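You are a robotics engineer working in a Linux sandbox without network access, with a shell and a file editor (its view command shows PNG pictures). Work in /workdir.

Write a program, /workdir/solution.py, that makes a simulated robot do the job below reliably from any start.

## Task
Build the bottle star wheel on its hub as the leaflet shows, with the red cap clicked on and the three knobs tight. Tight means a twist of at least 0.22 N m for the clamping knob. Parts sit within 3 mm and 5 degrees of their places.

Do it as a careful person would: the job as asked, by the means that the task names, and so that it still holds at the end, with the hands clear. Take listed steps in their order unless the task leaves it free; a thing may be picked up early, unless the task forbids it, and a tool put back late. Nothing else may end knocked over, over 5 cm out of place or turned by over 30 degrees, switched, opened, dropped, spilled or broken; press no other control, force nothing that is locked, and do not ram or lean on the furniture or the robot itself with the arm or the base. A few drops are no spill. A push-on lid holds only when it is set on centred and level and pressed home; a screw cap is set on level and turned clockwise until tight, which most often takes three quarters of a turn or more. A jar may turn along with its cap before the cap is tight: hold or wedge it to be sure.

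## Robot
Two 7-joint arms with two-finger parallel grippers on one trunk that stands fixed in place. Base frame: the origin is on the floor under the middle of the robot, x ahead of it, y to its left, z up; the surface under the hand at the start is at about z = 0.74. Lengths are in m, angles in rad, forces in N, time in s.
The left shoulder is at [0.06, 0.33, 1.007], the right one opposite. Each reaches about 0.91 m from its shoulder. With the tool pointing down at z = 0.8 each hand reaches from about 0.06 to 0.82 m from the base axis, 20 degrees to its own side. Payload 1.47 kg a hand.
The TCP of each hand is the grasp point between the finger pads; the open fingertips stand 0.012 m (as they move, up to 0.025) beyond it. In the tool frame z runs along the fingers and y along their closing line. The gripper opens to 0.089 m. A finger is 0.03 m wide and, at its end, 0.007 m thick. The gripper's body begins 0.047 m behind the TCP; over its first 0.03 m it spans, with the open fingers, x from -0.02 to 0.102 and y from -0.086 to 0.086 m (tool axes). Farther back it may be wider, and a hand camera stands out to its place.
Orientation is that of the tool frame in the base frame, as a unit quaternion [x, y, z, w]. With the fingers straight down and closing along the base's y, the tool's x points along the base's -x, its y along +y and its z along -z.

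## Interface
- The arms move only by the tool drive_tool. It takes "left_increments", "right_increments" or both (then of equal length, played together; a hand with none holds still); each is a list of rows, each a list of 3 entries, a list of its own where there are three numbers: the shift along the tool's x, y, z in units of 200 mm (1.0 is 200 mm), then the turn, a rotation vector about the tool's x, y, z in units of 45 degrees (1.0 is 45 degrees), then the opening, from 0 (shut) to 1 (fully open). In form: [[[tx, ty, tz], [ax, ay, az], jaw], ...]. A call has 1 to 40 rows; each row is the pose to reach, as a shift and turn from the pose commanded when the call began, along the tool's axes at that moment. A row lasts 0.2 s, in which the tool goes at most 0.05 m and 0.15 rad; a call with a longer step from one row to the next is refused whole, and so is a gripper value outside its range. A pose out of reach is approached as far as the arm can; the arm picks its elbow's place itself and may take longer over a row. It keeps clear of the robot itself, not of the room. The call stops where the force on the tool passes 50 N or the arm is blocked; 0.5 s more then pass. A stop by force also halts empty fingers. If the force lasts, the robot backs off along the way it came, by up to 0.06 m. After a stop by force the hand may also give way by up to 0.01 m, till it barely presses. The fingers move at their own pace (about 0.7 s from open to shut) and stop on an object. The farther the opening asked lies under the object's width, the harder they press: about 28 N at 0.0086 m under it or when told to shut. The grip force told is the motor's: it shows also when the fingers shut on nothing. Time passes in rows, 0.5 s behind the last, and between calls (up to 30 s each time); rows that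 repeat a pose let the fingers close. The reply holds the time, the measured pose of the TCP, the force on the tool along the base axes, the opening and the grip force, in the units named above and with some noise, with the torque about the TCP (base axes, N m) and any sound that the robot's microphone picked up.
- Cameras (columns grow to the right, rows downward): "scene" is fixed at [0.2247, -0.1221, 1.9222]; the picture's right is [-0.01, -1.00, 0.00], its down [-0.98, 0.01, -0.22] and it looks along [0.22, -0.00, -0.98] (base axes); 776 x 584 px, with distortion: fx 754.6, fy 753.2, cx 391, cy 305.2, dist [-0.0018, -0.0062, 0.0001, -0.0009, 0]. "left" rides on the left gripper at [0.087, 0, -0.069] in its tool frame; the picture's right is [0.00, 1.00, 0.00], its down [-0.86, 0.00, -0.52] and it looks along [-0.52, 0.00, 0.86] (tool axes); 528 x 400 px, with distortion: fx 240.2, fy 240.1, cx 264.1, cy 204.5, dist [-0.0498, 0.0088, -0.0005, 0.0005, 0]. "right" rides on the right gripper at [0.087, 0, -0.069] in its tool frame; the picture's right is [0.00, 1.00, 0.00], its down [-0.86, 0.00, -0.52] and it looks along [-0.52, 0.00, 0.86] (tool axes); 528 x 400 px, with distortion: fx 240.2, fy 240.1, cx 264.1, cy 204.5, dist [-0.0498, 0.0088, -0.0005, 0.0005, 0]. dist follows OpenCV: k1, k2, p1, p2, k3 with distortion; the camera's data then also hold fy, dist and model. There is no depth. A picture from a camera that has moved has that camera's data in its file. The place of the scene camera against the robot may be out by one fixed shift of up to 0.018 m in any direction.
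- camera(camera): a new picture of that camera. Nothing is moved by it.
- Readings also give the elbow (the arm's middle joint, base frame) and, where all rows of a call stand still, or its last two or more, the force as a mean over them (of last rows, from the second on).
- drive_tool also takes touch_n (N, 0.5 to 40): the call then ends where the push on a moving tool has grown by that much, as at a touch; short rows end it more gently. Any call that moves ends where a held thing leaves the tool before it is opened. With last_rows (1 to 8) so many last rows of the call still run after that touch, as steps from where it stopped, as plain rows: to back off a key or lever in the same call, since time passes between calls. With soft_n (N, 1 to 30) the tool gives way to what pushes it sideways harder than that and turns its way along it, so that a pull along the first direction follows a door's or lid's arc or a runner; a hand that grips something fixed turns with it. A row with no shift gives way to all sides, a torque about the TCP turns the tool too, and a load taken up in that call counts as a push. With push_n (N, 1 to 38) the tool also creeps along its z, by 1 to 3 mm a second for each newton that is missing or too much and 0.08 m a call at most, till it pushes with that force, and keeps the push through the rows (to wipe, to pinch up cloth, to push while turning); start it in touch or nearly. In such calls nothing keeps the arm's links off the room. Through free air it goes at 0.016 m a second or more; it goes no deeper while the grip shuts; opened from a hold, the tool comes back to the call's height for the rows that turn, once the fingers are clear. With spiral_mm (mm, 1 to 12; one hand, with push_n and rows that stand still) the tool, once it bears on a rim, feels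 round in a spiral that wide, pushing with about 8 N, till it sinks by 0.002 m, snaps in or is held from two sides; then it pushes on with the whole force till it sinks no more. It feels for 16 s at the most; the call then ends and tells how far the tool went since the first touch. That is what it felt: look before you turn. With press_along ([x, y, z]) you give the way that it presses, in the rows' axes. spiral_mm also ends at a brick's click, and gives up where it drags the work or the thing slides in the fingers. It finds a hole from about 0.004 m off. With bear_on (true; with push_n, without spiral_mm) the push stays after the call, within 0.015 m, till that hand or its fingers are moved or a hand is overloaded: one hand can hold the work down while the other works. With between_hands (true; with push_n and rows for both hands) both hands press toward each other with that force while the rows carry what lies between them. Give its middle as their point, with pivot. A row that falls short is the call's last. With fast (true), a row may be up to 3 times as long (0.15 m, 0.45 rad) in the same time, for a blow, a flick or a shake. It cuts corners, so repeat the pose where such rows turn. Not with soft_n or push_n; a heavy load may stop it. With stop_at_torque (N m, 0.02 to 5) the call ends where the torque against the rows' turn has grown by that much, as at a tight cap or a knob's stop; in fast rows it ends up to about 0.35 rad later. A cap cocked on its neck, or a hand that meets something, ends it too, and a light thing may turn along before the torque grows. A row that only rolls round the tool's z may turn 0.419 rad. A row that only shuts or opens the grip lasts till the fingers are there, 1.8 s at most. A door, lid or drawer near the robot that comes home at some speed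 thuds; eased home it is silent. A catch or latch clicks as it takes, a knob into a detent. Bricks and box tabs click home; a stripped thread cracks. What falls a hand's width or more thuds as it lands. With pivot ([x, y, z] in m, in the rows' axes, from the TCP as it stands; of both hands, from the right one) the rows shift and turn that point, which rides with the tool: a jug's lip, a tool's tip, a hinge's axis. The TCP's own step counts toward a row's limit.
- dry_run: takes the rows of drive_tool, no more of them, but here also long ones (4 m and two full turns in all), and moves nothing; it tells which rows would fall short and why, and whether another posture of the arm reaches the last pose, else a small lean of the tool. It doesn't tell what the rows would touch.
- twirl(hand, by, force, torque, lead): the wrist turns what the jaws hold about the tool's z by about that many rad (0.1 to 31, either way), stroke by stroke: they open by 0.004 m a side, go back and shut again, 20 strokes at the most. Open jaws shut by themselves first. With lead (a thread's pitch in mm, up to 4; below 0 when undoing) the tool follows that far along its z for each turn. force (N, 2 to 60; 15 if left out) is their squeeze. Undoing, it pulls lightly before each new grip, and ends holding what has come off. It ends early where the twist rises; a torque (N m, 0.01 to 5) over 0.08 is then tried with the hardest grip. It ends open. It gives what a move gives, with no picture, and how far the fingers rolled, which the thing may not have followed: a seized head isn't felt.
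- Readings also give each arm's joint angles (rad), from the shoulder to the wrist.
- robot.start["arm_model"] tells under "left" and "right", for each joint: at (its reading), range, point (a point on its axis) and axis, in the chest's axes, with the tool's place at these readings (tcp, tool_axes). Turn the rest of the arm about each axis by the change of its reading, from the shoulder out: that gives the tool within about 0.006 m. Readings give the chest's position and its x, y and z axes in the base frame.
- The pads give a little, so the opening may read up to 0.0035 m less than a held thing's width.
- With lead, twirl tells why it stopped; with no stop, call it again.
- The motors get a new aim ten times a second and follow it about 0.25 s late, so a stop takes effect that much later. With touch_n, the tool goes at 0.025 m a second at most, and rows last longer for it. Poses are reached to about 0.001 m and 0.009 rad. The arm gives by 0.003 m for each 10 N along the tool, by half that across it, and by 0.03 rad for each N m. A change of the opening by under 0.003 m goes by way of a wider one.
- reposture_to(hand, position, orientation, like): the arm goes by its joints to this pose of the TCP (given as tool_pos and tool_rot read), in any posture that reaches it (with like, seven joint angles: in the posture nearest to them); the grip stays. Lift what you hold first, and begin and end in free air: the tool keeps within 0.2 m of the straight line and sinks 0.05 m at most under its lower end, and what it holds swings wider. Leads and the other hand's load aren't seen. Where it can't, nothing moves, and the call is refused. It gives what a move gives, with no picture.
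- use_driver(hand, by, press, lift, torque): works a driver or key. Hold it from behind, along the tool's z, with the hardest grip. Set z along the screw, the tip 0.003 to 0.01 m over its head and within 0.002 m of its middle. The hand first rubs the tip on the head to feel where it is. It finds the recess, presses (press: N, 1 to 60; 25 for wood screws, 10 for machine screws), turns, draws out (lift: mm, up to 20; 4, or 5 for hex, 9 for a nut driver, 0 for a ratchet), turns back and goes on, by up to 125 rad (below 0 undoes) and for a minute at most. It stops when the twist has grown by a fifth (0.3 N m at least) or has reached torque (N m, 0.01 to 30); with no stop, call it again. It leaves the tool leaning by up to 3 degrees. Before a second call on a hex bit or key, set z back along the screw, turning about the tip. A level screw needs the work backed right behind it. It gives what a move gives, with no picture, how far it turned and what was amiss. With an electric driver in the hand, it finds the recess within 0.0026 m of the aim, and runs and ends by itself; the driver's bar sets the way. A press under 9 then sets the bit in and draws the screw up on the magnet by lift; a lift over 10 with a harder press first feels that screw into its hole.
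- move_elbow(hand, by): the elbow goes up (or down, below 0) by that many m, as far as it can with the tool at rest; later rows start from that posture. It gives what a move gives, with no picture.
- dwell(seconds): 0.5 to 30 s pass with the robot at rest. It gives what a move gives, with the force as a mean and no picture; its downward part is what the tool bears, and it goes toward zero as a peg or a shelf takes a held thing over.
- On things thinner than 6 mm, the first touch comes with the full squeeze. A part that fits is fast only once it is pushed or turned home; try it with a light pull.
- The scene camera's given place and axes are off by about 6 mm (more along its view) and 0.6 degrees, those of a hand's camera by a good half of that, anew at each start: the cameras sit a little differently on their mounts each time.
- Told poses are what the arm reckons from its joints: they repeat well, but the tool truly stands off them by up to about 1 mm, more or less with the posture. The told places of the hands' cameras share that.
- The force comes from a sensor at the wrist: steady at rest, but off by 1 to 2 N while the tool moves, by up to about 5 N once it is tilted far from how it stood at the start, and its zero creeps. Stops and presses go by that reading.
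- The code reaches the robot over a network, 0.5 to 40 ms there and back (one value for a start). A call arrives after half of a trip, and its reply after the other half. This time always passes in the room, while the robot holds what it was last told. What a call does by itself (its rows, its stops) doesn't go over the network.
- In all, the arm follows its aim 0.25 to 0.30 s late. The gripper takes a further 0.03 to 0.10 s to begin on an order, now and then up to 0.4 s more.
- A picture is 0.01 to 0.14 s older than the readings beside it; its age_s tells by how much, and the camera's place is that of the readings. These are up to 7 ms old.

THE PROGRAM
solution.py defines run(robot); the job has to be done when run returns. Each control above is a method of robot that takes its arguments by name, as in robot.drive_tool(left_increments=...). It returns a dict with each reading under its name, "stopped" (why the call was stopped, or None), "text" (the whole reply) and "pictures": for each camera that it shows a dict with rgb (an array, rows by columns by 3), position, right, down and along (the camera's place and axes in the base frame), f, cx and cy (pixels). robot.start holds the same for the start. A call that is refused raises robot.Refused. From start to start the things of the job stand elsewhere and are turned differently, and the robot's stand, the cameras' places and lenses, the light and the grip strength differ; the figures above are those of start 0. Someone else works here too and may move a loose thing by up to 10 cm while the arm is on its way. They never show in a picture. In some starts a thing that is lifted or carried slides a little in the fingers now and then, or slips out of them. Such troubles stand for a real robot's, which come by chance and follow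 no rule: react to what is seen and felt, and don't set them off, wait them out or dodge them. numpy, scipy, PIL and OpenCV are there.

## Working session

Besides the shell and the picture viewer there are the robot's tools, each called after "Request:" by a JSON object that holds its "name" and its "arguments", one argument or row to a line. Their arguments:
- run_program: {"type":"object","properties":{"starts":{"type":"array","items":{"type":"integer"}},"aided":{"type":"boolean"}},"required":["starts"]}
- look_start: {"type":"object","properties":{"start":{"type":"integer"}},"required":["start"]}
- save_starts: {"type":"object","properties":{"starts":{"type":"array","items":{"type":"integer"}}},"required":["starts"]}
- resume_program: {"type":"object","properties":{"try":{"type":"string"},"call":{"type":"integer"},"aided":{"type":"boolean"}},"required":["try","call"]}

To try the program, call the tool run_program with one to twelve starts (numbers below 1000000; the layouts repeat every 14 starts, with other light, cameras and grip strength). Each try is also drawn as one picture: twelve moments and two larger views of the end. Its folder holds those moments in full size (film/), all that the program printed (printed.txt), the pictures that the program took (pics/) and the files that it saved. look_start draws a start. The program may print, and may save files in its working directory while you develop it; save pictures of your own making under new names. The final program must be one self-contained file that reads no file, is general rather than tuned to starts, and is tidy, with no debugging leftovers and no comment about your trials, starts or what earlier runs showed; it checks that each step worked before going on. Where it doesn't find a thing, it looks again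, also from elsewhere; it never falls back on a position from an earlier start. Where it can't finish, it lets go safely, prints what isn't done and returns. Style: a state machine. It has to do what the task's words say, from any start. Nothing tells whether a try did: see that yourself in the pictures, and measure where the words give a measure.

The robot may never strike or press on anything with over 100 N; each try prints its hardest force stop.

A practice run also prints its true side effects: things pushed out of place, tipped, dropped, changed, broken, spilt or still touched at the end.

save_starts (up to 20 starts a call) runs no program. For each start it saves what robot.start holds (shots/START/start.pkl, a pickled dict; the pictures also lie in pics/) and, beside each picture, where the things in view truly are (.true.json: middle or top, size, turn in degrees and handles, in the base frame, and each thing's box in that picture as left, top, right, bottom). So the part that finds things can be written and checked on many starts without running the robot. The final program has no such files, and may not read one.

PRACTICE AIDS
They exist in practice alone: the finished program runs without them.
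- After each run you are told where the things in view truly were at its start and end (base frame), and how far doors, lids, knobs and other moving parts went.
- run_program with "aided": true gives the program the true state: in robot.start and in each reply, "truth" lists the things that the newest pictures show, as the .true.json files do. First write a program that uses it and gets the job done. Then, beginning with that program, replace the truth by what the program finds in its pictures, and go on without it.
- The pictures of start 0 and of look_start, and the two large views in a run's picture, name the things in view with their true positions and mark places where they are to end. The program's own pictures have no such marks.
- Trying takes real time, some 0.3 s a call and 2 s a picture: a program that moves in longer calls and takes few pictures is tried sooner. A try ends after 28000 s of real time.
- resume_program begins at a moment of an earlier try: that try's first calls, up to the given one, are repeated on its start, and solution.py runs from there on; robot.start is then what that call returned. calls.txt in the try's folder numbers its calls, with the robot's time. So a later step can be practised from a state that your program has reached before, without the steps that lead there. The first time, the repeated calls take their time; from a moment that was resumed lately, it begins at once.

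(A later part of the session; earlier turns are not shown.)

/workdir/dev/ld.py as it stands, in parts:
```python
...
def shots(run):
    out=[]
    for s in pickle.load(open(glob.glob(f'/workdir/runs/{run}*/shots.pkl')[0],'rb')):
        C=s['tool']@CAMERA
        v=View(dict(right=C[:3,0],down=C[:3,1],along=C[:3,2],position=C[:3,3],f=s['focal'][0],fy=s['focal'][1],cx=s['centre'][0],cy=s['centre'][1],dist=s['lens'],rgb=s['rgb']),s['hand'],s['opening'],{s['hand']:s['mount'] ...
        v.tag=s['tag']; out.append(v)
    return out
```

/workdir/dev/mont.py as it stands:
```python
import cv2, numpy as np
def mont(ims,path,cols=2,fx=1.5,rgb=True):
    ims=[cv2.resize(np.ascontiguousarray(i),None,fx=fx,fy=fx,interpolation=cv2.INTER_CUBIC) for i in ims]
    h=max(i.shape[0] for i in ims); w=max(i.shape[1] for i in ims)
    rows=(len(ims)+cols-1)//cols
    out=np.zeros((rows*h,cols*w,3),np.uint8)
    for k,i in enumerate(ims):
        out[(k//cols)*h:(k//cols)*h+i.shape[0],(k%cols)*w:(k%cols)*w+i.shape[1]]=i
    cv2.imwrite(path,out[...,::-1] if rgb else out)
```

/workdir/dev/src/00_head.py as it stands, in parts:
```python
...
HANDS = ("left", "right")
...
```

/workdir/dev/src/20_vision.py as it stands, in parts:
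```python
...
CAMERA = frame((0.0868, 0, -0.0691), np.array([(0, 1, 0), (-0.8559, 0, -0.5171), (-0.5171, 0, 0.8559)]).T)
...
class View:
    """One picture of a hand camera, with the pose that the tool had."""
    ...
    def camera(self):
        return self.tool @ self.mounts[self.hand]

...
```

Request:
{"name": "run_program", "arguments": {
  "starts": [16,17,18,19,20,21,22,23,24,25,26,27],
  "aided": true
}}

```text
start 16: the program crashed; ended at 39 s after 31 calls; force stops 0; side effects: none; picture: runs/014_start16/film.png
truly, at the start (base frame, m): star plate middle [0.575, 0.22, 0.764], turned -82.0 degrees; star plate middle [0.577, -0.253, 0.762], turned 175.0 degrees; pocket pad middle [0.519, 0.428, 0.775], turned -29.0 degrees; pocket pad middle [0.394, 0.126, 0.775], turned -5.0 degrees; pocket pad middle [0.521, 0.042, 0.775], turned 18.0 degrees; pocket pad middle [0.465, 0.286, 0.751], turned 52.0 degrees; pocket pad middle [0.421, 0.457, 0.775], turned 107.0 degrees; pocket pad middle [0.415, 0.082, 0.775], turned -113.0 degrees; spacer middle [0.385, 0.203, 0.755], turned 87.0 degrees; brass washer middle [0.33, 0.033, 0.759], turned -90.0 degrees; spacer middle [0.295, 0.156, 0.755], turned -125.0 degrees; brass washer middle [0.33, -0.02, 0.759], turned -90.0 degrees; spacer middle [0.415, -0.265, 0.755], turned 146.0 degrees; brass washer middle [0.33, -0.073, 0.759], turned -90.0 degrees; clamp disc middle [0.517, -0.57, 0.75], turned -28.0 degrees; clamping knob middle [0.406, -0.05, 0.76], turned -68.0 degrees
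truly, at the end (base frame, m): star plate middle [0.575, 0.22, 0.764], turned -82.0 degrees; star plate middle [0.577, -0.253, 0.762], turned 175.0 degrees; pocket pad middle [0.519, 0.428, 0.775], turned -29.0 degrees; pocket pad middle [0.394, 0.126, 0.775], turned -5.0 degrees; pocket pad middle [0.521, 0.042, 0.775], turned 18.0 degrees; pocket pad middle [0.465, 0.286, 0.751], turned 52.0 degrees; pocket pad middle [0.421, 0.457, 0.775], turned 107.0 degrees; pocket pad middle [0.415, 0.082, 0.775], turned -113.0 degrees; spacer middle [0.385, 0.203, 0.755], turned 87.0 degrees; brass washer middle [0.33, 0.033, 0.759], turned -90.0 degrees; spacer middle [0.295, 0.156, 0.755], turned -125.0 degrees; brass washer middle [0.33, -0.02, 0.759], turned -90.0 degrees; spacer middle [0.415, -0.265, 0.755], turned 146.0 degrees; brass washer middle [0.33, -0.073, 0.759], turned -90.0 degrees; clamp disc middle [0.517, -0.57, 0.75], turned -28.0 degrees; clamping knob middle [0.406, -0.05, 0.76], turned -68.0 degrees
unreachable right [ 560.   -759.46  930.69   90.    155.  ]
Traceback (most recent call last):
  File "solution.py", line 732, in run
    trav(arm,eyepose((x,y,1.03),90*arm.side,25)); grab(arm,'survey')
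    ~~~~^^^^^^^^^^^^^^^^^^^^^^^^^^^^^^^^^^^^^^^^
  File "solution.py", line 704, in trav
    if q is None: print('unreachable',arm.hand,show(goal)); raise Trouble('unreachable')
                                                            ^^^^^^^^^^^^^^^^^^^^^^^^^^^^
<run_path>.Trouble: unreachable

start 17: the program crashed; ended at 40 s after 33 calls; force stops 0; side effects: none; picture: runs/014_start17/film.png
truly, at the start (base frame, m): star plate middle [0.575, 0.12, 0.764], turned -82.0 degrees; star plate middle [0.503, -0.609, 0.75], turned 90.0 degrees; pocket pad middle [0.297, 0.277, 0.775], turned 116.0 degrees; pocket pad middle [0.378, 0.434, 0.775], turned -157.0 degrees; pocket pad middle [0.426, -0.071, 0.775], turned -72.0 degrees; pocket pad middle [0.598, 0.384, 0.775], turned -171.0 degrees; pocket pad middle [0.586, 0.281, 0.775], turned 94.0 degrees; pocket pad middle [0.435, -0.028, 0.775], turned 99.0 degrees; spacer middle [0.587, 0.325, 0.755], turned 10.0 degrees; brass washer middle [0.33, -0.067, 0.759], turned -90.0 degrees; spacer middle [0.484, -0.216, 0.765], turned 177.0 degrees; brass washer middle [0.33, -0.12, 0.759], turned -90.0 degrees; spacer middle [0.487, -0.037, 0.755], turned -102.0 degrees; brass washer middle [0.33, -0.173, 0.759], turned -90.0 degrees; clamp disc middle [0.402, -0.568, 0.75], turned -102.0 degrees; clamping knob middle [0.387, -0.377, 0.76], turned -103.0 degrees
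truly, at the end (base frame, m): star plate middle [0.575, 0.12, 0.764], turned -82.0 degrees; star plate middle [0.503, -0.609, 0.75], turned 90.0 degrees; pocket pad middle [0.426, -0.071, 0.775], turned -72.0 degrees; pocket pad middle [0.598, 0.384, 0.775], turned -171.0 degrees; pocket pad middle [0.586, 0.281, 0.775], turned 94.0 degrees; pocket pad middle [0.435, -0.028, 0.775], turned 99.0 degrees; spacer middle [0.587, 0.325, 0.755], turned 10.0 degrees; brass washer middle [0.33, -0.067, 0.759], turned -90.0 degrees; spacer middle [0.484, -0.216, 0.765], turned 177.0 degrees; brass washer middle [0.33, -0.12, 0.759], turned -90.0 degrees; spacer middle [0.487, -0.037, 0.755], turned -102.0 degrees; brass washer middle [0.33, -0.173, 0.759], turned -90.0 degrees; clamp disc middle [0.402, -0.568, 0.75], turned -102.0 degrees; clamping knob middle [0.387, -0.377, 0.76], turned -103.0 degrees; clamping knob middle [0.61, -0.239, 0.76], turned 150.0 degrees; shaft cap middle [0.445, -0.309, 0.748], turned -130.0 degrees
reposture left [ 300.  550. 1050.  -60.  180.] [ 1.31  0.84 -1.28  1.73  0.85  1.24  0.86] [-0.74 -0.52  0.    2.29  0.    1.38 -1.79]
  got [-0.76 -0.53  0.02  2.29  0.01  1.37 -1.8 ]
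unreachable right [ 560.   -759.46  930.69   90.    155.  ]
Traceback (most recent call last):
  File "solution.py", line 732, in run
    trav(arm,eyepose((x,y,1.03),90*arm.side,25)); grab(arm,'survey')
    ~~~~^^^^^^^^^^^^^^^^^^^^^^^^^^^^^^^^^^^^^^^^
  File "solution.py", line 704, in trav
    if q is None: print('unreachable',arm.hand,show(goal)); raise Trouble('unreachable')
                                                            ^^^^^^^^^^^^^^^^^^^^^^^^^^^^
<run_path>.Trouble: unreachable

start 18: the program crashed; ended at 43 s after 35 calls; force stops 0; side effects: none; picture: runs/014_start18/film.png
truly, at the start (base frame, m): star plate middle [0.575, 0.12, 0.764], turned -82.0 degrees; star plate middle [0.554, -0.357, 0.762], turned 156.0 degrees; pocket pad middle [0.539, 0.294, 0.775], turned -9.0 degrees; pocket pad middle [0.276, 0.056, 0.775], turned -72.0 degrees; pocket pad middle [0.295, 0.195, 0.775], turned -23.0 degrees; pocket pad middle [0.473, 0.351, 0.775], turned 63.0 degrees; pocket pad middle [0.443, -0.033, 0.775], turned -78.0 degrees; pocket pad middle [0.391, -0.154, 0.775], turned -161.0 degrees; spacer middle [0.545, -0.034, 0.755], turned -157.0 degrees; brass washer middle [0.33, -0.067, 0.759], turned -90.0 degrees; spacer middle [0.351, 0.083, 0.763], turned -115.0 degrees; brass washer middle [0.33, -0.12, 0.759], turned -90.0 degrees; spacer middle [0.402, 0.073, 0.755], turned -63.0 degrees; brass washer middle [0.33, -0.173, 0.759], turned -90.0 degrees; clamp disc middle [0.378, -0.633, 0.75], turned -176.0 degrees; clamping knob middle [0.433, -0.09, 0.76], turned 153.0 degrees
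truly, at the end (base frame, m): star plate middle [0.575, 0.12, 0.764], turned -82.0 degrees; star plate middle [0.554, -0.357, 0.762], turned 156.0 degrees; pocket pad middle [0.539, 0.294, 0.775], turned -9.0 degrees; pocket pad middle [0.276, 0.056, 0.775], turned -72.0 degrees; pocket pad middle [0.295, 0.195, 0.775], turned -23.0 degrees; pocket pad middle [0.473, 0.351, 0.775], turned 63.0 degrees; pocket pad middle [0.443, -0.033, 0.775], turned -78.0 degrees; pocket pad middle [0.391, -0.154, 0.775], turned -161.0 degrees; spacer middle [0.545, -0.034, 0.755], turned -157.0 degrees; brass washer middle [0.33, -0.067, 0.759], turned -90.0 degrees; spacer middle [0.351, 0.083, 0.763], turned -115.0 degrees; brass washer middle [0.33, -0.12, 0.759], turned -90.0 degrees; spacer middle [0.402, 0.073, 0.755], turned -63.0 degrees; brass washer middle [0.33, -0.173, 0.759], turned -90.0 degrees; clamp disc middle [0.378, -0.633, 0.75], turned -176.0 degrees; clamping knob middle [0.433, -0.09, 0.76], turned 153.0 degrees
reposture left [560.   219.46 930.69 -90.   155.  ] [ 1.3  -0.45 -0.87  2.54  0.09  0.7  -1.18] [ 0.03  0.16  0.02  2.    0.51  1.02 -1.8 ]
  got [ 0.01  0.16  0.05  2.    0.51  1.02 -1.8 ]
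reposture right [ 560.   -539.46  930.69   90.    155.  ] [ 0.55 -0.37 -0.99  2.38  0.11  1.14 -2.01] [-0.56  0.45  0.02  1.56  0.37  1.39 -2.23]
  got [-0.57  0.45  0.02  1.55  0.36  1.39 -2.23]
unreachable right [ 560.   -759.46  930.69   90.    155.  ]
Traceback (most recent call last):
  File "solution.py", line 732, in run
    trav(arm,eyepose((x,y,1.03),90*arm.side,25)); grab(arm,'survey')
    ~~~~^^^^^^^^^^^^^^^^^^^^^^^^^^^^^^^^^^^^^^^^
  File "solution.py", line 704, in trav
    if q is None: print('unreachable',arm.hand,show(goal)); raise Trouble('unreachable')
                                                            ^^^^^^^^^^^^^^^^^^^^^^^^^^^^
<run_path>.Trouble: unreachable

start 19: the program crashed; ended at 39 s after 31 calls; force stops 0; side effects: none; picture: runs/014_start19/film.png
truly, at the start (base frame, m): star plate middle [0.625, 0.27, 0.764], turned -82.0 degrees; star plate middle [0.659, -0.353, 0.759], turned -92.0 degrees; pocket pad middle [0.438, 0.549, 0.775], turned -11.0 degrees; pocket pad middle [0.43, 0.245, 0.775], turned 135.0 degrees; pocket pad middle [0.447, -0.016, 0.775], turned -165.0 degrees; pocket pad middle [0.435, 0.192, 0.775], turned 8.0 degrees; pocket pad middle [0.576, 0.47, 0.775], turned -144.0 degrees; pocket pad middle [0.579, 0.417, 0.775], turned 58.0 degrees; spacer middle [0.437, 0.095, 0.755], turned -74.0 degrees; brass washer middle [0.38, 0.083, 0.759], turned -90.0 degrees; spacer middle [0.501, 0.431, 0.755], turned 166.0 degrees; brass washer middle [0.38, 0.03, 0.759], turned -90.0 degrees; spacer middle [0.483, 0.098, 0.755], turned 118.0 degrees; brass washer middle [0.38, -0.023, 0.759], turned -90.0 degrees; clamp disc middle [0.417, -0.393, 0.75], turned -18.0 degrees;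 clamping knob middle [0.335, -0.061, 0.76], turned -13.0 degrees
truly, at the end (base frame, m): star plate middle [0.625, 0.27, 0.764], turned -82.0 degrees; star plate middle [0.659, -0.353, 0.759], turned -92.0 degrees; pocket pad middle [0.438, 0.549, 0.775], turned -11.0 degrees; pocket pad middle [0.43, 0.245, 0.775], turned 135.0 degrees; pocket pad middle [0.447, -0.016, 0.775], turned -165.0 degrees; pocket pad middle [0.435, 0.192, 0.775], turned 8.0 degrees; pocket pad middle [0.576, 0.47, 0.775], turned -144.0 degrees; pocket pad middle [0.579, 0.417, 0.775], turned 58.0 degrees; spacer middle [0.437, 0.095, 0.755], turned -74.0 degrees; brass washer middle [0.38, 0.083, 0.759], turned -90.0 degrees; spacer middle [0.501, 0.431, 0.755], turned 166.0 degrees; brass washer middle [0.38, 0.03, 0.759], turned -90.0 degrees; spacer middle [0.483, 0.098, 0.755], turned 118.0 degrees; brass washer middle [0.38, -0.023, 0.759], turned -90.0 degrees; clamp disc middle [0.417, -0.393, 0.75], turned -18.0 degrees; clamping knob middle [0.335, -0.061, 0.76], turned -13.0 degrees
unreachable right [ 560.   -759.46  930.69   90.    155.  ]
Traceback (most recent call last):
  File "solution.py", line 732, in run
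    trav(arm,eyepose((x,y,1.03),90*arm.side,25)); grab(arm,'survey')
    ~~~~^^^^^^^^^^^^^^^^^^^^^^^^^^^^^^^^^^^^^^^^
  File "solution.py", line 704, in trav
    if q is None: print('unreachable',arm.hand,show(goal)); raise Trouble('unreachable')
                                                            ^^^^^^^^^^^^^^^^^^^^^^^^^^^^
<run_path>.Trouble: unreachable

start 20: the program crashed; ended at 44 s after 35 calls; force stops 0; side effects: none; picture: runs/014_start20/film.png
truly, at the start (base frame, m): star plate middle [0.582, -0.01, 0.759], turned 163.0 degrees; star plate middle [0.556, -0.514, 0.761], turned -38.0 degrees; pocket pad middle [0.496, 0.156, 0.775], turned -7.0 degrees; pocket pad middle [0.587, 0.227, 0.775], turned -35.0 degrees; pocket pad middle [0.331, 0.186, 0.775], turned 143.0 degrees; pocket pad middle [0.584, 0.285, 0.775], turned -102.0 degrees; pocket pad middle [0.582, 0.163, 0.775], turned 169.0 degrees; pocket pad middle [0.471, 0.301, 0.775], turned -178.0 degrees; spacer middle [0.412, 0.201, 0.759], turned -116.0 degrees; brass washer middle [0.38, -0.117, 0.759], turned -90.0 degrees; spacer middle [0.434, -0.297, 0.749], turned 90.0 degrees; brass washer middle [0.38, -0.17, 0.759], turned -90.0 degrees; spacer middle [0.461, -0.288, 0.755], turned 18.0 degrees; brass washer middle [0.38, -0.223, 0.759], turned -90.0 degrees; clamp disc middle [0.435, -0.61, 0.75], turned -85.0 degrees; clamping knob middle [0.336, -0.345, 0.76], turned -102.0 degrees
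truly, at the end (base frame, m): star plate middle [0.582, -0.01, 0.759], turned 163.0 degrees; star plate middle [0.556, -0.514, 0.761], turned -38.0 degrees; pocket pad middle [0.496, 0.156, 0.775], turned -7.0 degrees; pocket pad middle [0.587, 0.227, 0.775], turned -35.0 degrees; pocket pad middle [0.331, 0.186, 0.775], turned 143.0 degrees; pocket pad middle [0.584, 0.285, 0.775], turned -102.0 degrees; pocket pad middle [0.582, 0.163, 0.775], turned 169.0 degrees; pocket pad middle [0.471, 0.301, 0.775], turned -178.0 degrees; spacer middle [0.412, 0.201, 0.759], turned -116.0 degrees; brass washer middle [0.38, -0.117, 0.759], turned -90.0 degrees; spacer middle [0.434, -0.297, 0.749], turned 90.0 degrees; brass washer middle [0.38, -0.17, 0.759], turned -90.0 degrees; spacer middle [0.461, -0.288, 0.755], turned 18.0 degrees; brass washer middle [0.38, -0.223, 0.759], turned -90.0 degrees; clamp disc middle [0.435, -0.61, 0.75], turned -85.0 degrees; clamping knob middle [0.336, -0.345, 0.76], turned -102.0 degrees
reposture left [ 300.  550. 1050.  -60.  180.] [ 1.21  0.86 -1.01  1.43  0.74  1.26  1.18] [-0.74 -0.53  0.    2.29  0.    1.38 -1.79]
  got [-0.77 -0.52  0.02  2.29  0.01  1.38 -1.8 ]
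reposture right [ 400.   -209.46  930.69   90.    155.  ] [ 1.25  0.44 -1.11  1.9   0.93  1.15 -1.82] [ 0.1  -0.36  0.01  2.56  0.54  0.96 -1.78]
  got [ 0.12 -0.37 -0.    2.57  0.53  0.96 -1.77]
unreachable right [ 560.   -759.46  930.69   90.    155.  ]
Traceback (most recent call last):
  File "solution.py", line 732, in run
    trav(arm,eyepose((x,y,1.03),90*arm.side,25)); grab(arm,'survey')
    ~~~~^^^^^^^^^^^^^^^^^^^^^^^^^^^^^^^^^^^^^^^^
  File "solution.py", line 704, in trav
    if q is None: print('unreachable',arm.hand,show(goal)); raise Trouble('unreachable')
                                                            ^^^^^^^^^^^^^^^^^^^^^^^^^^^^
<run_path>.Trouble: unreachable

start 21: the program crashed; ended at 39 s after 31 calls; force stops 0; side effects: none; picture: runs/014_start21/film.png
truly, at the start (base frame, m): star plate middle [0.575, 0.22, 0.764], turned -82.0 degrees; star plate middle [0.565, -0.415, 0.759], turned 67.0 degrees; pocket pad middle [0.537, 0.389, 0.775], turned -28.0 degrees; pocket pad middle [0.392, 0.13, 0.775], turned 118.0 degrees; pocket pad middle [0.285, 0.015, 0.775], turned 42.0 degrees; pocket pad middle [0.394, 0.186, 0.775], turned 146.0 degrees; pocket pad middle [0.375, 0.201, 0.755], turned -180.0 degrees; pocket pad middle [0.367, 0.455, 0.775], turned 115.0 degrees; spacer middle [0.287, 0.246, 0.755], turned -170.0 degrees; brass washer middle [0.33, 0.033, 0.759], turned -90.0 degrees; spacer middle [0.437, -0.029, 0.755], turned -56.0 degrees; brass washer middle [0.33, -0.02, 0.759], turned -90.0 degrees; spacer middle [0.471, 0.071, 0.755], turned 128.0 degrees; brass washer middle [0.33, -0.073, 0.759], turned -90.0 degrees; clamp disc middle [0.453, -0.408, 0.75], turned -68.0 degrees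; clamping knob middle [0.667, -0.092, 0.756], turned -107.0 degrees
truly, at the end (base frame, m): star plate middle [0.575, 0.22, 0.764], turned -82.0 degrees; star plate middle [0.565, -0.415, 0.759], turned 67.0 degrees; pocket pad middle [0.537, 0.389, 0.775], turned -28.0 degrees; pocket pad middle [0.392, 0.13, 0.775], turned 118.0 degrees; pocket pad middle [0.285, 0.015, 0.775], turned 42.0 degrees; pocket pad middle [0.394, 0.186, 0.775], turned 146.0 degrees; pocket pad middle [0.375, 0.201, 0.755], turned -180.0 degrees; pocket pad middle [0.367, 0.455, 0.775], turned 115.0 degrees; spacer middle [0.287, 0.246, 0.755], turned -170.0 degrees; brass washer middle [0.33, 0.033, 0.759], turned -90.0 degrees; spacer middle [0.437, -0.029, 0.755], turned -56.0 degrees; brass washer middle [0.33, -0.02, 0.759], turned -90.0 degrees; spacer middle [0.471, 0.071, 0.755], turned 128.0 degrees; brass washer middle [0.33, -0.073, 0.759], turned -90.0 degrees; clamp disc middle [0.453, -0.408, 0.75], turned -68.0 degrees; clamping knob middle [0.667, -0.092, 0.756], turned -107.0 degrees
unreachable right [ 560.   -759.46  930.69   90.    155.  ]
Traceback (most recent call last):
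  File "solution.py", line 732, in run
    trav(arm,eyepose((x,y,1.03),90*arm.side,25)); grab(arm,'survey')
    ~~~~^^^^^^^^^^^^^^^^^^^^^^^^^^^^^^^^^^^^^^^^
  File "solution.py", line 704, in trav
    if q is None: print('unreachable',arm.hand,show(goal)); raise Trouble('unreachable')
                                                            ^^^^^^^^^^^^^^^^^^^^^^^^^^^^
<run_path>.Trouble: unreachable

start 22: the program crashed; ended at 43 s after 31 calls; force stops 0; side effects: none; picture: runs/014_start22/film.png
truly, at the start (base frame, m): star plate middle [0.625, 0.22, 0.764], turned -82.0 degrees; star plate middle [0.518, -0.33, 0.759], turned 3.0 degrees; pocket pad middle [0.454, 0.038, 0.775], turned 32.0 degrees; pocket pad middle [0.456, 0.482, 0.775], turned -112.0 degrees; pocket pad middle [0.512, 0.466, 0.775], turned -147.0 degrees; pocket pad middle [0.673, 0.42, 0.775], turned 118.0 degrees; pocket pad middle [0.344, 0.231, 0.775], turned -113.0 degrees; pocket pad middle [0.355, 0.497, 0.775], turned -173.0 degrees; spacer middle [0.444, -0.029, 0.755], turned 88.0 degrees; brass washer middle [0.38, 0.033, 0.759], turned -90.0 degrees; spacer middle [0.33, 0.311, 0.755], turned 9.0 degrees; brass washer middle [0.38, -0.02, 0.759], turned -90.0 degrees; spacer middle [0.558, 0.062, 0.755], turned 154.0 degrees; brass washer middle [0.38, -0.073, 0.759], turned -90.0 degrees; clamp disc middle [0.535, -0.451, 0.75], turned -73.0 degrees; clamping knob middle [0.619, 0.04, 0.76], turned -140.0 degrees
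truly, at the end (base frame, m): star plate middle [0.625, 0.22, 0.764], turned -82.0 degrees; star plate middle [0.518, -0.33, 0.759], turned 3.0 degrees; pocket pad middle [0.454, 0.038, 0.775], turned 32.0 degrees; pocket pad middle [0.673, 0.42, 0.775], turned 118.0 degrees; pocket pad middle [0.344, 0.231, 0.775], turned -113.0 degrees; spacer middle [0.444, -0.029, 0.755], turned 88.0 degrees; brass washer middle [0.38, 0.033, 0.759], turned -90.0 degrees; spacer middle [0.33, 0.311, 0.755], turned 9.0 degrees; brass washer middle [0.38, -0.02, 0.759], turned -90.0 degrees; spacer middle [0.558, 0.062, 0.755], turned 154.0 degrees; brass washer middle [0.38, -0.073, 0.759], turned -90.0 degrees; clamp disc middle [0.535, -0.451, 0.75], turned -73.0 degrees; clamping knob middle [0.619, 0.04, 0.76], turned -140.0 degrees; clamping knob middle [0.333, -0.178, 0.76], turned -54.0 degrees; clamping knob middle [0.47, -0.128, 0.76], turned -122.0 degrees; shaft cap middle [0.358, -0.4, 0.748], turned 169.0 degrees
unreachable right [ 560.   -759.46  930.69   90.    155.  ]
Traceback (most recent call last):
  File "solution.py", line 732, in run
    trav(arm,eyepose((x,y,1.03),90*arm.side,25)); grab(arm,'survey')
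    ~~~~^^^^^^^^^^^^^^^^^^^^^^^^^^^^^^^^^^^^^^^^
  File "solution.py", line 704, in trav
    if q is None: print('unreachable',arm.hand,show(goal)); raise Trouble('unreachable')
                                                            ^^^^^^^^^^^^^^^^^^^^^^^^^^^^
<run_path>.Trouble: unreachable

start 23: the program crashed; ended at 40 s after 33 calls; force stops 0; side effects: none; picture: runs/014_start23/film.png
truly, at the start (base frame, m): star plate middle [0.552, 0.387, 0.757], turned -178.0 degrees; star plate middle [0.531, -0.268, 0.764], turned -176.0 degrees; pocket pad middle [0.396, 0.558, 0.775], turned -145.0 degrees; pocket pad middle [0.417, 0.049, 0.775], turned 45.0 degrees; pocket pad middle [0.293, 0.296, 0.775], turned -46.0 degrees; pocket pad middle [0.408, 0.172, 0.775], turned 43.0 degrees; pocket pad middle [0.288, 0.367, 0.775], turned 55.0 degrees; pocket pad middle [0.492, 0.207, 0.775], turned -120.0 degrees; spacer middle [0.574, 0.153, 0.755], turned 147.0 degrees; brass washer middle [0.33, 0.083, 0.759], turned -90.0 degrees; spacer middle [0.341, 0.479, 0.755], turned 139.0 degrees; brass washer middle [0.33, 0.03, 0.759], turned -90.0 degrees; spacer middle [0.281, 0.176, 0.755], turned 135.0 degrees; brass washer middle [0.33, -0.023, 0.759], turned -90.0 degrees; clamp disc middle [0.334, -0.397, 0.75], turned -177.0 degrees; clamping knob middle [0.424, -0.057, 0.76], turned 115.0 degrees
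truly, at the end (base frame, m): star plate middle [0.552, 0.387, 0.757], turned -178.0 degrees; pocket pad middle [0.396, 0.558, 0.775], turned -145.0 degrees; pocket pad middle [0.417, 0.049, 0.775], turned 45.0 degrees; pocket pad middle [0.293, 0.296, 0.775], turned -46.0 degrees; pocket pad middle [0.408, 0.172, 0.775], turned 43.0 degrees; pocket pad middle [0.288, 0.367, 0.775], turned 55.0 degrees; pocket pad middle [0.492, 0.207, 0.775], turned -120.0 degrees; spacer middle [0.574, 0.153, 0.755], turned 147.0 degrees; brass washer middle [0.33, 0.083, 0.759], turned -90.0 degrees; spacer middle [0.341, 0.479, 0.755], turned 139.0 degrees; brass washer middle [0.33, 0.03, 0.759], turned -90.0 degrees; spacer middle [0.281, 0.176, 0.755], turned 135.0 degrees; brass washer middle [0.33, -0.023, 0.759], turned -90.0 degrees; clamp disc middle [0.334, -0.397, 0.75], turned -177.0 degrees; screw cap box middle [0.355, -0.995, 0.758], turned -3.0 degrees; capsule box middle [0.48, -0.99, 0.76], turned 4.0 degrees
reposture left [ 556.16  389.4   879.11 -150.    165.  ] [ 0.54  0.19 -1.35  2.08  0.48  1.39 -2.58] [-0.17  0.35  0.01  1.75  0.09  1.29 -2.82]
  got [-0.18  0.35  0.02  1.75  0.09  1.28 -2.81]
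unreachable right [ 560.   -759.46  930.69   90.    155.  ]
Traceback (most recent call last):
  File "solution.py", line 732, in run
    trav(arm,eyepose((x,y,1.03),90*arm.side,25)); grab(arm,'survey')
    ~~~~^^^^^^^^^^^^^^^^^^^^^^^^^^^^^^^^^^^^^^^^
  File "solution.py", line 704, in trav
    if q is None: print('unreachable',arm.hand,show(goal)); raise Trouble('unreachable')
                                                            ^^^^^^^^^^^^^^^^^^^^^^^^^^^^
<run_path>.Trouble: unreachable

start 24: the program crashed; ended at 39 s after 31 calls; force stops 0; side effects: none; picture: runs/014_start24/film.png
truly, at the start (base frame, m): star plate middle [0.581, 0.309, 0.76], turned 107.0 degrees; star plate middle [0.565, -0.403, 0.76], turned -16.0 degrees; pocket pad middle [0.395, 0.32, 0.779], turned -91.0 degrees; pocket pad middle [0.46, 0.484, 0.775], turned -134.0 degrees; pocket pad middle [0.54, 0.136, 0.775], turned 79.0 degrees; pocket pad middle [0.358, 0.487, 0.775], turned 178.0 degrees; pocket pad middle [0.406, 0.136, 0.775], turned 167.0 degrees; pocket pad middle [0.284, 0.488, 0.775], turned 3.0 degrees; spacer middle [0.48, 0.127, 0.755], turned 87.0 degrees; brass washer middle [0.33, 0.033, 0.759], turned -90.0 degrees; spacer middle [0.54, 0.06, 0.755], turned -4.0 degrees; brass washer middle [0.33, -0.02, 0.759], turned -90.0 degrees; spacer middle [0.523, -0.181, 0.755], turned 108.0 degrees; brass washer middle [0.33, -0.073, 0.759], turned -90.0 degrees; clamp disc middle [0.44, -0.387, 0.75], turned -97.0 degrees; clamping knob middle [0.43, 0.13, 0.756], turned -168.0 degrees
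truly, at the end (base frame, m): star plate middle [0.581, 0.309, 0.76], turned 107.0 degrees; star plate middle [0.565, -0.403, 0.76], turned -16.0 degrees; pocket pad middle [0.395, 0.32, 0.779], turned -91.0 degrees; pocket pad middle [0.46, 0.484, 0.775], turned -134.0 degrees; pocket pad middle [0.54, 0.136, 0.775], turned 79.0 degrees; pocket pad middle [0.358, 0.487, 0.775], turned 178.0 degrees; pocket pad middle [0.406, 0.136, 0.775], turned 167.0 degrees; pocket pad middle [0.284, 0.488, 0.775], turned 3.0 degrees; spacer middle [0.48, 0.127, 0.755], turned 87.0 degrees; brass washer middle [0.33, 0.033, 0.759], turned -90.0 degrees; spacer middle [0.54, 0.06, 0.755], turned -4.0 degrees; brass washer middle [0.33, -0.02, 0.759], turned -90.0 degrees; spacer middle [0.523, -0.181, 0.755], turned 108.0 degrees; brass washer middle [0.33, -0.073, 0.759], turned -90.0 degrees; clamp disc middle [0.44, -0.387, 0.75], turned -97.0 degrees; clamping knob middle [0.43, 0.13, 0.756], turned -168.0 degrees
unreachable right [ 560.   -759.46  930.69   90.    155.  ]
Traceback (most recent call last):
  File "solution.py", line 732, in run
    trav(arm,eyepose((x,y,1.03),90*arm.side,25)); grab(arm,'survey')
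    ~~~~^^^^^^^^^^^^^^^^^^^^^^^^^^^^^^^^^^^^^^^^
  File "solution.py", line 704, in trav
    if q is None: print('unreachable',arm.hand,show(goal)); raise Trouble('unreachable')
                                                            ^^^^^^^^^^^^^^^^^^^^^^^^^^^^
<run_path>.Trouble: unreachable

start 25: the program crashed; ended at 41 s after 33 calls; force stops 0; side effects: none; picture: runs/014_start25/film.png
truly, at the start (base frame, m): star plate middle [0.483, 0.165, 0.764], turned -4.0 degrees; star plate middle [0.503, -0.281, 0.762], turned 102.0 degrees; pocket pad middle [0.338, 0.392, 0.775], turned 98.0 degrees; pocket pad middle [0.223, 0.206, 0.775], turned -175.0 degrees; pocket pad middle [0.432, 0.017, 0.775], turned -27.0 degrees; pocket pad middle [0.26, 0.414, 0.775], turned 177.0 degrees; pocket pad middle [0.34, 0.169, 0.775], turned -50.0 degrees; pocket pad middle [0.466, 0.375, 0.775], turned -10.0 degrees; spacer middle [0.26, 0.051, 0.763], turned 9.0 degrees; brass washer middle [0.28, -0.017, 0.759], turned -90.0 degrees; spacer middle [0.229, 0.28, 0.755], turned 133.0 degrees; brass washer middle [0.28, -0.07, 0.759], turned -90.0 degrees; spacer middle [0.239, -0.181, 0.755], turned -120.0 degrees; brass washer middle [0.28, -0.123, 0.759], turned -90.0 degrees; clamp disc middle [0.406, -0.558, 0.75], turned -98.0 degrees; clamping knob middle [0.336, 0.116, 0.76], turned 171.0 degrees
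truly, at the end (base frame, m): star plate middle [0.483, 0.165, 0.764], turned -4.0 degrees; star plate middle [0.503, -0.281, 0.762], turned 102.0 degrees; pocket pad middle [0.338, 0.392, 0.775], turned 98.0 degrees; pocket pad middle [0.223, 0.206, 0.775], turned -175.0 degrees; pocket pad middle [0.432, 0.017, 0.775], turned -27.0 degrees; pocket pad middle [0.26, 0.414, 0.775], turned 177.0 degrees; pocket pad middle [0.34, 0.169, 0.775], turned -50.0 degrees; pocket pad middle [0.466, 0.375, 0.775], turned -10.0 degrees; spacer middle [0.26, 0.051, 0.763], turned 9.0 degrees; brass washer middle [0.28, -0.017, 0.759], turned -90.0 degrees; spacer middle [0.229, 0.28, 0.755], turned 133.0 degrees; brass washer middle [0.28, -0.07, 0.759], turned -90.0 degrees; spacer middle [0.239, -0.181, 0.755], turned -120.0 degrees; brass washer middle [0.28, -0.123, 0.759], turned -90.0 degrees; clamp disc middle [0.406, -0.558, 0.75], turned -98.0 degrees; clamping knob middle [0.336, 0.116, 0.76], turned 171.0 degrees
reposture right [ 400.   -209.46  930.69   90.    155.  ] [ 1.24  0.43 -1.09  1.9   0.92  1.13 -1.82] [ 0.1  -0.36  0.01  2.56  0.54  0.96 -1.78]
  got [ 0.13 -0.37 -0.01  2.57  0.53  0.96 -1.77]
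unreachable right [ 560.   -759.46  930.69   90.    155.  ]
Traceback (most recent call last):
  File "solution.py", line 732, in run
    trav(arm,eyepose((x,y,1.03),90*arm.side,25)); grab(arm,'survey')
    ~~~~^^^^^^^^^^^^^^^^^^^^^^^^^^^^^^^^^^^^^^^^
  File "solution.py", line 704, in trav
    if q is None: print('unreachable',arm.hand,show(goal)); raise Trouble('unreachable')
                                                            ^^^^^^^^^^^^^^^^^^^^^^^^^^^^
<run_path>.Trouble: unreachable

start 26: the program crashed; ended at 42 s after 33 calls; force stops 0; side effects: none; picture: runs/014_start26/film.png
truly, at the start (base frame, m): star plate middle [0.675, 0.12, 0.764], turned -82.0 degrees; star plate middle [0.68, -0.531, 0.757], turned 143.0 degrees; pocket pad middle [0.728, 0.273, 0.775], turned -11.0 degrees; pocket pad middle [0.512, -0.07, 0.775], turned 75.0 degrees; pocket pad middle [0.502, -0.131, 0.775], turned 149.0 degrees; pocket pad middle [0.424, 0.333, 0.775], turned -62.0 degrees; pocket pad middle [0.499, 0.002, 0.775], turned -160.0 degrees; pocket pad middle [0.758, -0.093, 0.775], turned 68.0 degrees; spacer middle [0.663, 0.276, 0.755], turned 90.0 degrees; brass washer middle [0.43, -0.067, 0.759], turned -90.0 degrees; spacer middle [0.477, -0.023, 0.749], turned -87.0 degrees; brass washer middle [0.43, -0.12, 0.759], turned -90.0 degrees; spacer middle [0.655, 0.33, 0.755], turned 45.0 degrees; brass washer middle [0.43, -0.173, 0.759], turned -90.0 degrees; clamp disc middle [0.49, -0.584, 0.75], turned 71.0 degrees; clamping knob middle [0.506, 0.096, 0.76], turned -96.0 degrees
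truly, at the end (base frame, m): star plate middle [0.675, 0.12, 0.764], turned -82.0 degrees; star plate middle [0.68, -0.531, 0.757], turned 143.0 degrees; pocket pad middle [0.728, 0.273, 0.775], turned -11.0 degrees; pocket pad middle [0.512, -0.07, 0.775], turned 75.0 degrees; pocket pad middle [0.502, -0.131, 0.775], turned 149.0 degrees; pocket pad middle [0.424, 0.333, 0.775], turned -62.0 degrees; pocket pad middle [0.499, 0.002, 0.775], turned -160.0 degrees; pocket pad middle [0.758, -0.093, 0.775], turned 68.0 degrees; spacer middle [0.663, 0.276, 0.755], turned 90.0 degrees; brass washer middle [0.43, -0.067, 0.759], turned -90.0 degrees; spacer middle [0.477, -0.023, 0.749], turned -87.0 degrees; brass washer middle [0.43, -0.12, 0.759], turned -90.0 degrees; brass washer middle [0.43, -0.173, 0.759], turned -90.0 degrees; clamp disc middle [0.49, -0.584, 0.75], turned 71.0 degrees; clamping knob middle [0.506, 0.096, 0.76], turned -96.0 degrees; clamping knob middle [0.404, -0.461, 0.76], turned -17.0 degrees
reposture left [560.   219.46 930.69 -90.   155.  ] [ 1.29 -0.44 -0.85  2.54  0.1   0.7  -1.18] [ 0.03  0.16  0.02  2.    0.51  1.02 -1.8 ]
  got [ 0.04  0.16  0.02  2.    0.52  1.02 -1.8 ]
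unreachable right [ 560.   -759.46  930.69   90.    155.  ]
Traceback (most recent call last):
  File "solution.py", line 732, in run
    trav(arm,eyepose((x,y,1.03),90*arm.side,25)); grab(arm,'survey')
    ~~~~^^^^^^^^^^^^^^^^^^^^^^^^^^^^^^^^^^^^^^^^
  File "solution.py", line 704, in trav
    if q is None: print('unreachable',arm.hand,show(goal)); raise Trouble('unreachable')
                                                            ^^^^^^^^^^^^^^^^^^^^^^^^^^^^
<run_path>.Trouble: unreachable

start 27: the program crashed; ended at 44 s after 35 calls; force stops 0; side effects: none; picture: runs/014_start27/film.png
truly, at the start (base frame, m): star plate middle [0.625, 0.07, 0.764], turned -82.0 degrees; star plate middle [0.535, -0.608, 0.75], turned -148.0 degrees; pocket pad middle [0.391, 0.329, 0.775], turned 66.0 degrees; pocket pad middle [0.458, -0.02, 0.775], turned 26.0 degrees; pocket pad middle [0.598, 0.23, 0.775], turned 10.0 degrees; pocket pad middle [0.468, 0.043, 0.775], turned 43.0 degrees; pocket pad middle [0.324, 0.14, 0.75], turned -21.0 degrees; pocket pad middle [0.523, 0.364, 0.775], turned -41.0 degrees; spacer middle [0.414, 0.129, 0.759], turned -97.0 degrees; brass washer middle [0.38, -0.117, 0.759], turned -90.0 degrees; spacer middle [0.685, -0.221, 0.755], turned -114.0 degrees; brass washer middle [0.38, -0.17, 0.759], turned -90.0 degrees; spacer middle [0.61, -0.323, 0.755], turned 42.0 degrees; brass washer middle [0.38, -0.223, 0.759], turned -90.0 degrees; clamp disc middle [0.446, -0.556, 0.75], turned -66.0 degrees; clamping knob middle [0.537, -0.378, 0.76], turned 14.0 degrees
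truly, at the end (base frame, m): star plate middle [0.625, 0.07, 0.764], turned -82.0 degrees; star plate middle [0.535, -0.608, 0.75], turned -148.0 degrees; pocket pad middle [0.391, 0.329, 0.775], turned 66.0 degrees; pocket pad middle [0.458, -0.02, 0.775], turned 26.0 degrees; pocket pad middle [0.598, 0.23, 0.775], turned 10.0 degrees; pocket pad middle [0.468, 0.043, 0.775], turned 43.0 degrees; pocket pad middle [0.324, 0.14, 0.75], turned -21.0 degrees; pocket pad middle [0.523, 0.364, 0.775], turned -41.0 degrees; spacer middle [0.414, 0.129, 0.759], turned -97.0 degrees; brass washer middle [0.38, -0.117, 0.759], turned -90.0 degrees; spacer middle [0.685, -0.221, 0.755], turned -114.0 degrees; brass washer middle [0.38, -0.17, 0.759], turned -90.0 degrees; spacer middle [0.61, -0.323, 0.755], turned 42.0 degrees; brass washer middle [0.38, -0.223, 0.759], turned -90.0 degrees; clamp disc middle [0.446, -0.556, 0.75], turned -66.0 degrees; clamping knob middle [0.466, -0.103, 0.76], turned -16.0 degrees
reposture left [ 300.  550. 1050.  -60.  180.] [ 1.1   0.93 -1.11  1.41  0.83  1.32  1.  ] [-0.74 -0.52 -0.    2.29 -0.    1.38 -1.79]
  got [-0.77 -0.53  0.02  2.29  0.01  1.38 -1.8 ]
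reposture right [ 560.   -539.46  930.69   90.    155.  ] [ 0.58 -0.38 -1.02  2.38  0.09  1.14 -2.  ] [-0.57  0.45  0.02  1.56  0.37  1.39 -2.23]
  got [-0.57  0.45  0.02  1.55  0.36  1.39 -2.23]
unreachable right [ 560.   -759.46  930.69   90.    155.  ]
Traceback (most recent call last):
  File "solution.py", line 732, in run
    trav(arm,eyepose((x,y,1.03),90*arm.side,25)); grab(arm,'survey')
    ~~~~^^^^^^^^^^^^^^^^^^^^^^^^^^^^^^^^^^^^^^^^
  File "solution.py", line 704, in trav
    if q is None: print('unreachable',arm.hand,show(goal)); raise Trouble('unreachable')
                                                            ^^^^^^^^^^^^^^^^^^^^^^^^^^^^
<run_path>.Trouble: unreachable
```

```bash
cd /workdir
ls runs/014_start16/pics | head -40 | tr '\n' ' '; cat runs/014_start16/pics/003_left.json 2>/dev/null | head -c 700; ls runs/014_start16
cat > dev/sv.py <<'EOF'
exec(open('/workdir/dev/ld.py').read())
def load(run,opening=0.0889):
    mounts={h:CAMERA for h in HANDS}; V=[]
    for f in sorted(glob.glob(glob.glob(f'/workdir/runs/{run}')[0]+'/pics/*.png')):
        n,hand=f.split('/')[-1][:-4].split('_')
        if hand=='scene' or n=='000': continue
        p=json.load(open(f[:-4]+'.json')); p['rgb']=cv2.imread(f)[...,::-1]
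        v=View(p,hand,opening,mounts); v.tag='survey' if abs(v.camera[2,3]-1.03)<0.003 else 'close'; V.append(v)
    return V
def truth(layout):
    out=[]
    for f in glob.glob(f'/workdir/shots/{layout}/pics/*.true.json'):
        for x in json.load(open(f))['things']:
            if not any(y['name']==x['name'] and np.linalg.norm(np.subtract(y['centre'],x['centre']))<0.004 for y in out): out.append(x)
    return out
RUNS={0:'011_start14',1:'011_start15',**{k:f'014_start{k+14}' for k in range(2,14)}}
EOF
```

```text
000_left.json 000_left.png 000_right.json 000_right.png 000_scene.json 000_scene.png 002_left.json 002_left.png 004_left.json 004_left.png 007_left.json 007_left.png 009_left.json 009_left.png 011_left.json 011_left.png 014_left.json 014_left.png 016_left.json 016_left.png 019_left.json 019_left.png 021_left.json 021_left.png 025_right.json 025_right.png 028_right.json 028_right.png 030_right.json 030_right.png 032_right.json 032_right.png 035_right.json 035_right.png 037_right.json 037_right.png calls.txt
film
film.png
pics
printed.txt
solution.py
```

```bash
cd /workdir; cat runs/014_start16/pics/004_left.json | head -c 600; python3 - <<'EOF'
exec(open('/workdir/dev/sv.py').read())
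ims=[]
for k in range(2,14):
    V=[v for v in load(RUNS[k]) if v.tag=='survey']
    ims.append(V[6].rgb)
    if k==2: print([(v.hand,v.camera[:3,3]) for v in V])
mont(ims,'view/a.png',4,0.9)
EOF
```

```text
{"position": [0.5601, 0.1708, 1.0302], "right": [-1.0, -0.0001, 0.0006], "down": [-0.0001, 0.9944, 0.106], "along": [-0.0006, 0.106, -0.9944], "f": 240.2, "cx": 264.1, "cy": 204.5, "fy": 240.1, "dist": [-0.0498, 0.0088, -0.0005, 0.0005, 0], "model": "radial", "age_s": 0.047}[('left', array([0.4 , 0.06, 1.03])), ('left', array([0.56, 0.17, 1.03])), ('left', array([0.4 , 0.28, 1.03])), ('left', array([0.56, 0.39, 1.03])), ('left', array([0.4 , 0.5 , 1.03])), ('right', array([ 0.56, -0.05,  1.03])), ('right', array([ 0.4 , -0.16,  1.03])), ('right', array([ 0.56, -0.27,  1.03])), ('right', array([ 0.4 , -0.38,  1.03])), ('right', array([ 0.56, -0.49,  1.03])), ('right', array([ 0.4 , -0.6 ,  1.03]))]
```

View /workdir/view/a.png

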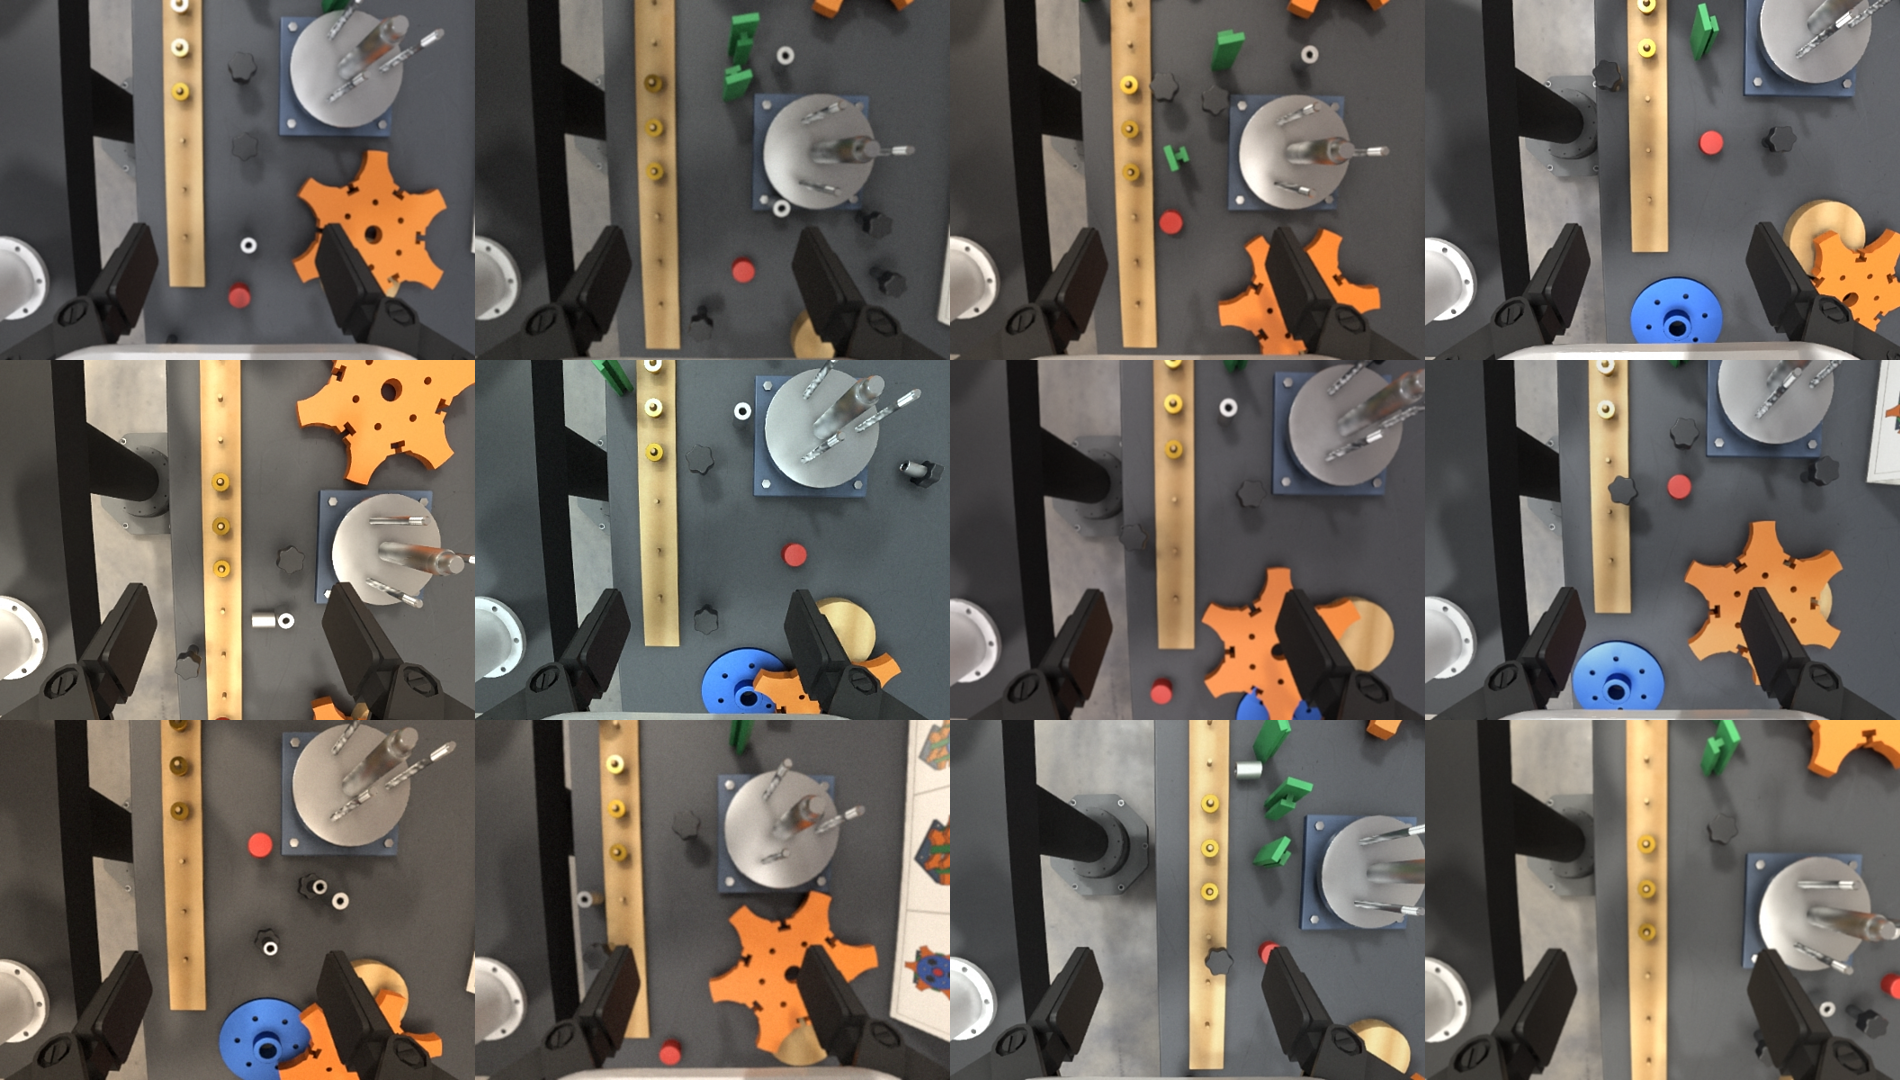

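```bash
cd /workdir; python3 - <<'EOF'
exec(open('/workdir/dev/sv.py').read())
rows=[]
for k in range(14):
    V=[v for v in load(RUNS[k]) if v.tag=='survey']
    for hand in HANDS:
        H=np.zeros((64,360))
        gs=[]
        for v in V:
            if v.hand!=hand: continue
            px=v.rgb[v.clear>0].astype(float)+1
            y=px.mean(1); sat=px.max(1)/px.min(1)
            m=(sat<1.45)&(y>35)&(y<130)
            g=np.median(px[m],0); gs.append(g)
            b=(v.rgb*(g.mean()/g)/255).astype(np.float32)
            hsv=cv2.cvtColor(b,cv2.COLOR_RGB2HSV)[v.clear>0]
            hsv=hsv[hsv[:,2]>0.2]
            H+=np.histogram2d(hsv[:,1],(hsv[:,0]+20)%360,[64,360],[[0,1],[0,360]])[0]
        if hand=='right': print(k,np.round(np.mean(gs,0)),np.round(np.std(gs,0)))
        rows.append(np.clip(np.log1p(H[::-1,:270])*28,0,255).astype(np.uint8))
ims=[]
for r in rows:
    im=cv2.cvtColor(r,cv2.COLOR_GRAY2RGB)
    for h in (0,15,32,43,60,130,217): im[:3,h+20]=(255,0,0)
    ims.append(im)
mont(ims,'view/a.png',4,1.75)
EOF
```

```text
0 [93. 93. 91.] [6. 6. 6.]
1 [78. 87. 96.] [4. 5. 6.]
2 [83. 85. 89.] [6. 5. 6.]
3 [76. 77. 78.] [6. 6. 6.]
4 [90. 87. 85.] [5. 5. 5.]
5 [94. 95. 98.] [3. 3. 3.]
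6 [106. 102.  97.] [2. 2. 2.]
7 [84. 93. 96.] [2. 3. 3.]
8 [78. 77. 80.] [2. 2. 2.]
9 [87. 90. 95.] [ 9.  9. 10.]
10 [88. 81. 74.] [6. 5. 5.]
11 [82. 79. 78.] [3. 3. 3.]
12 [92. 95. 98.] [10. 10. 10.]
13 [99. 98. 96.] [9. 9. 9.]
```

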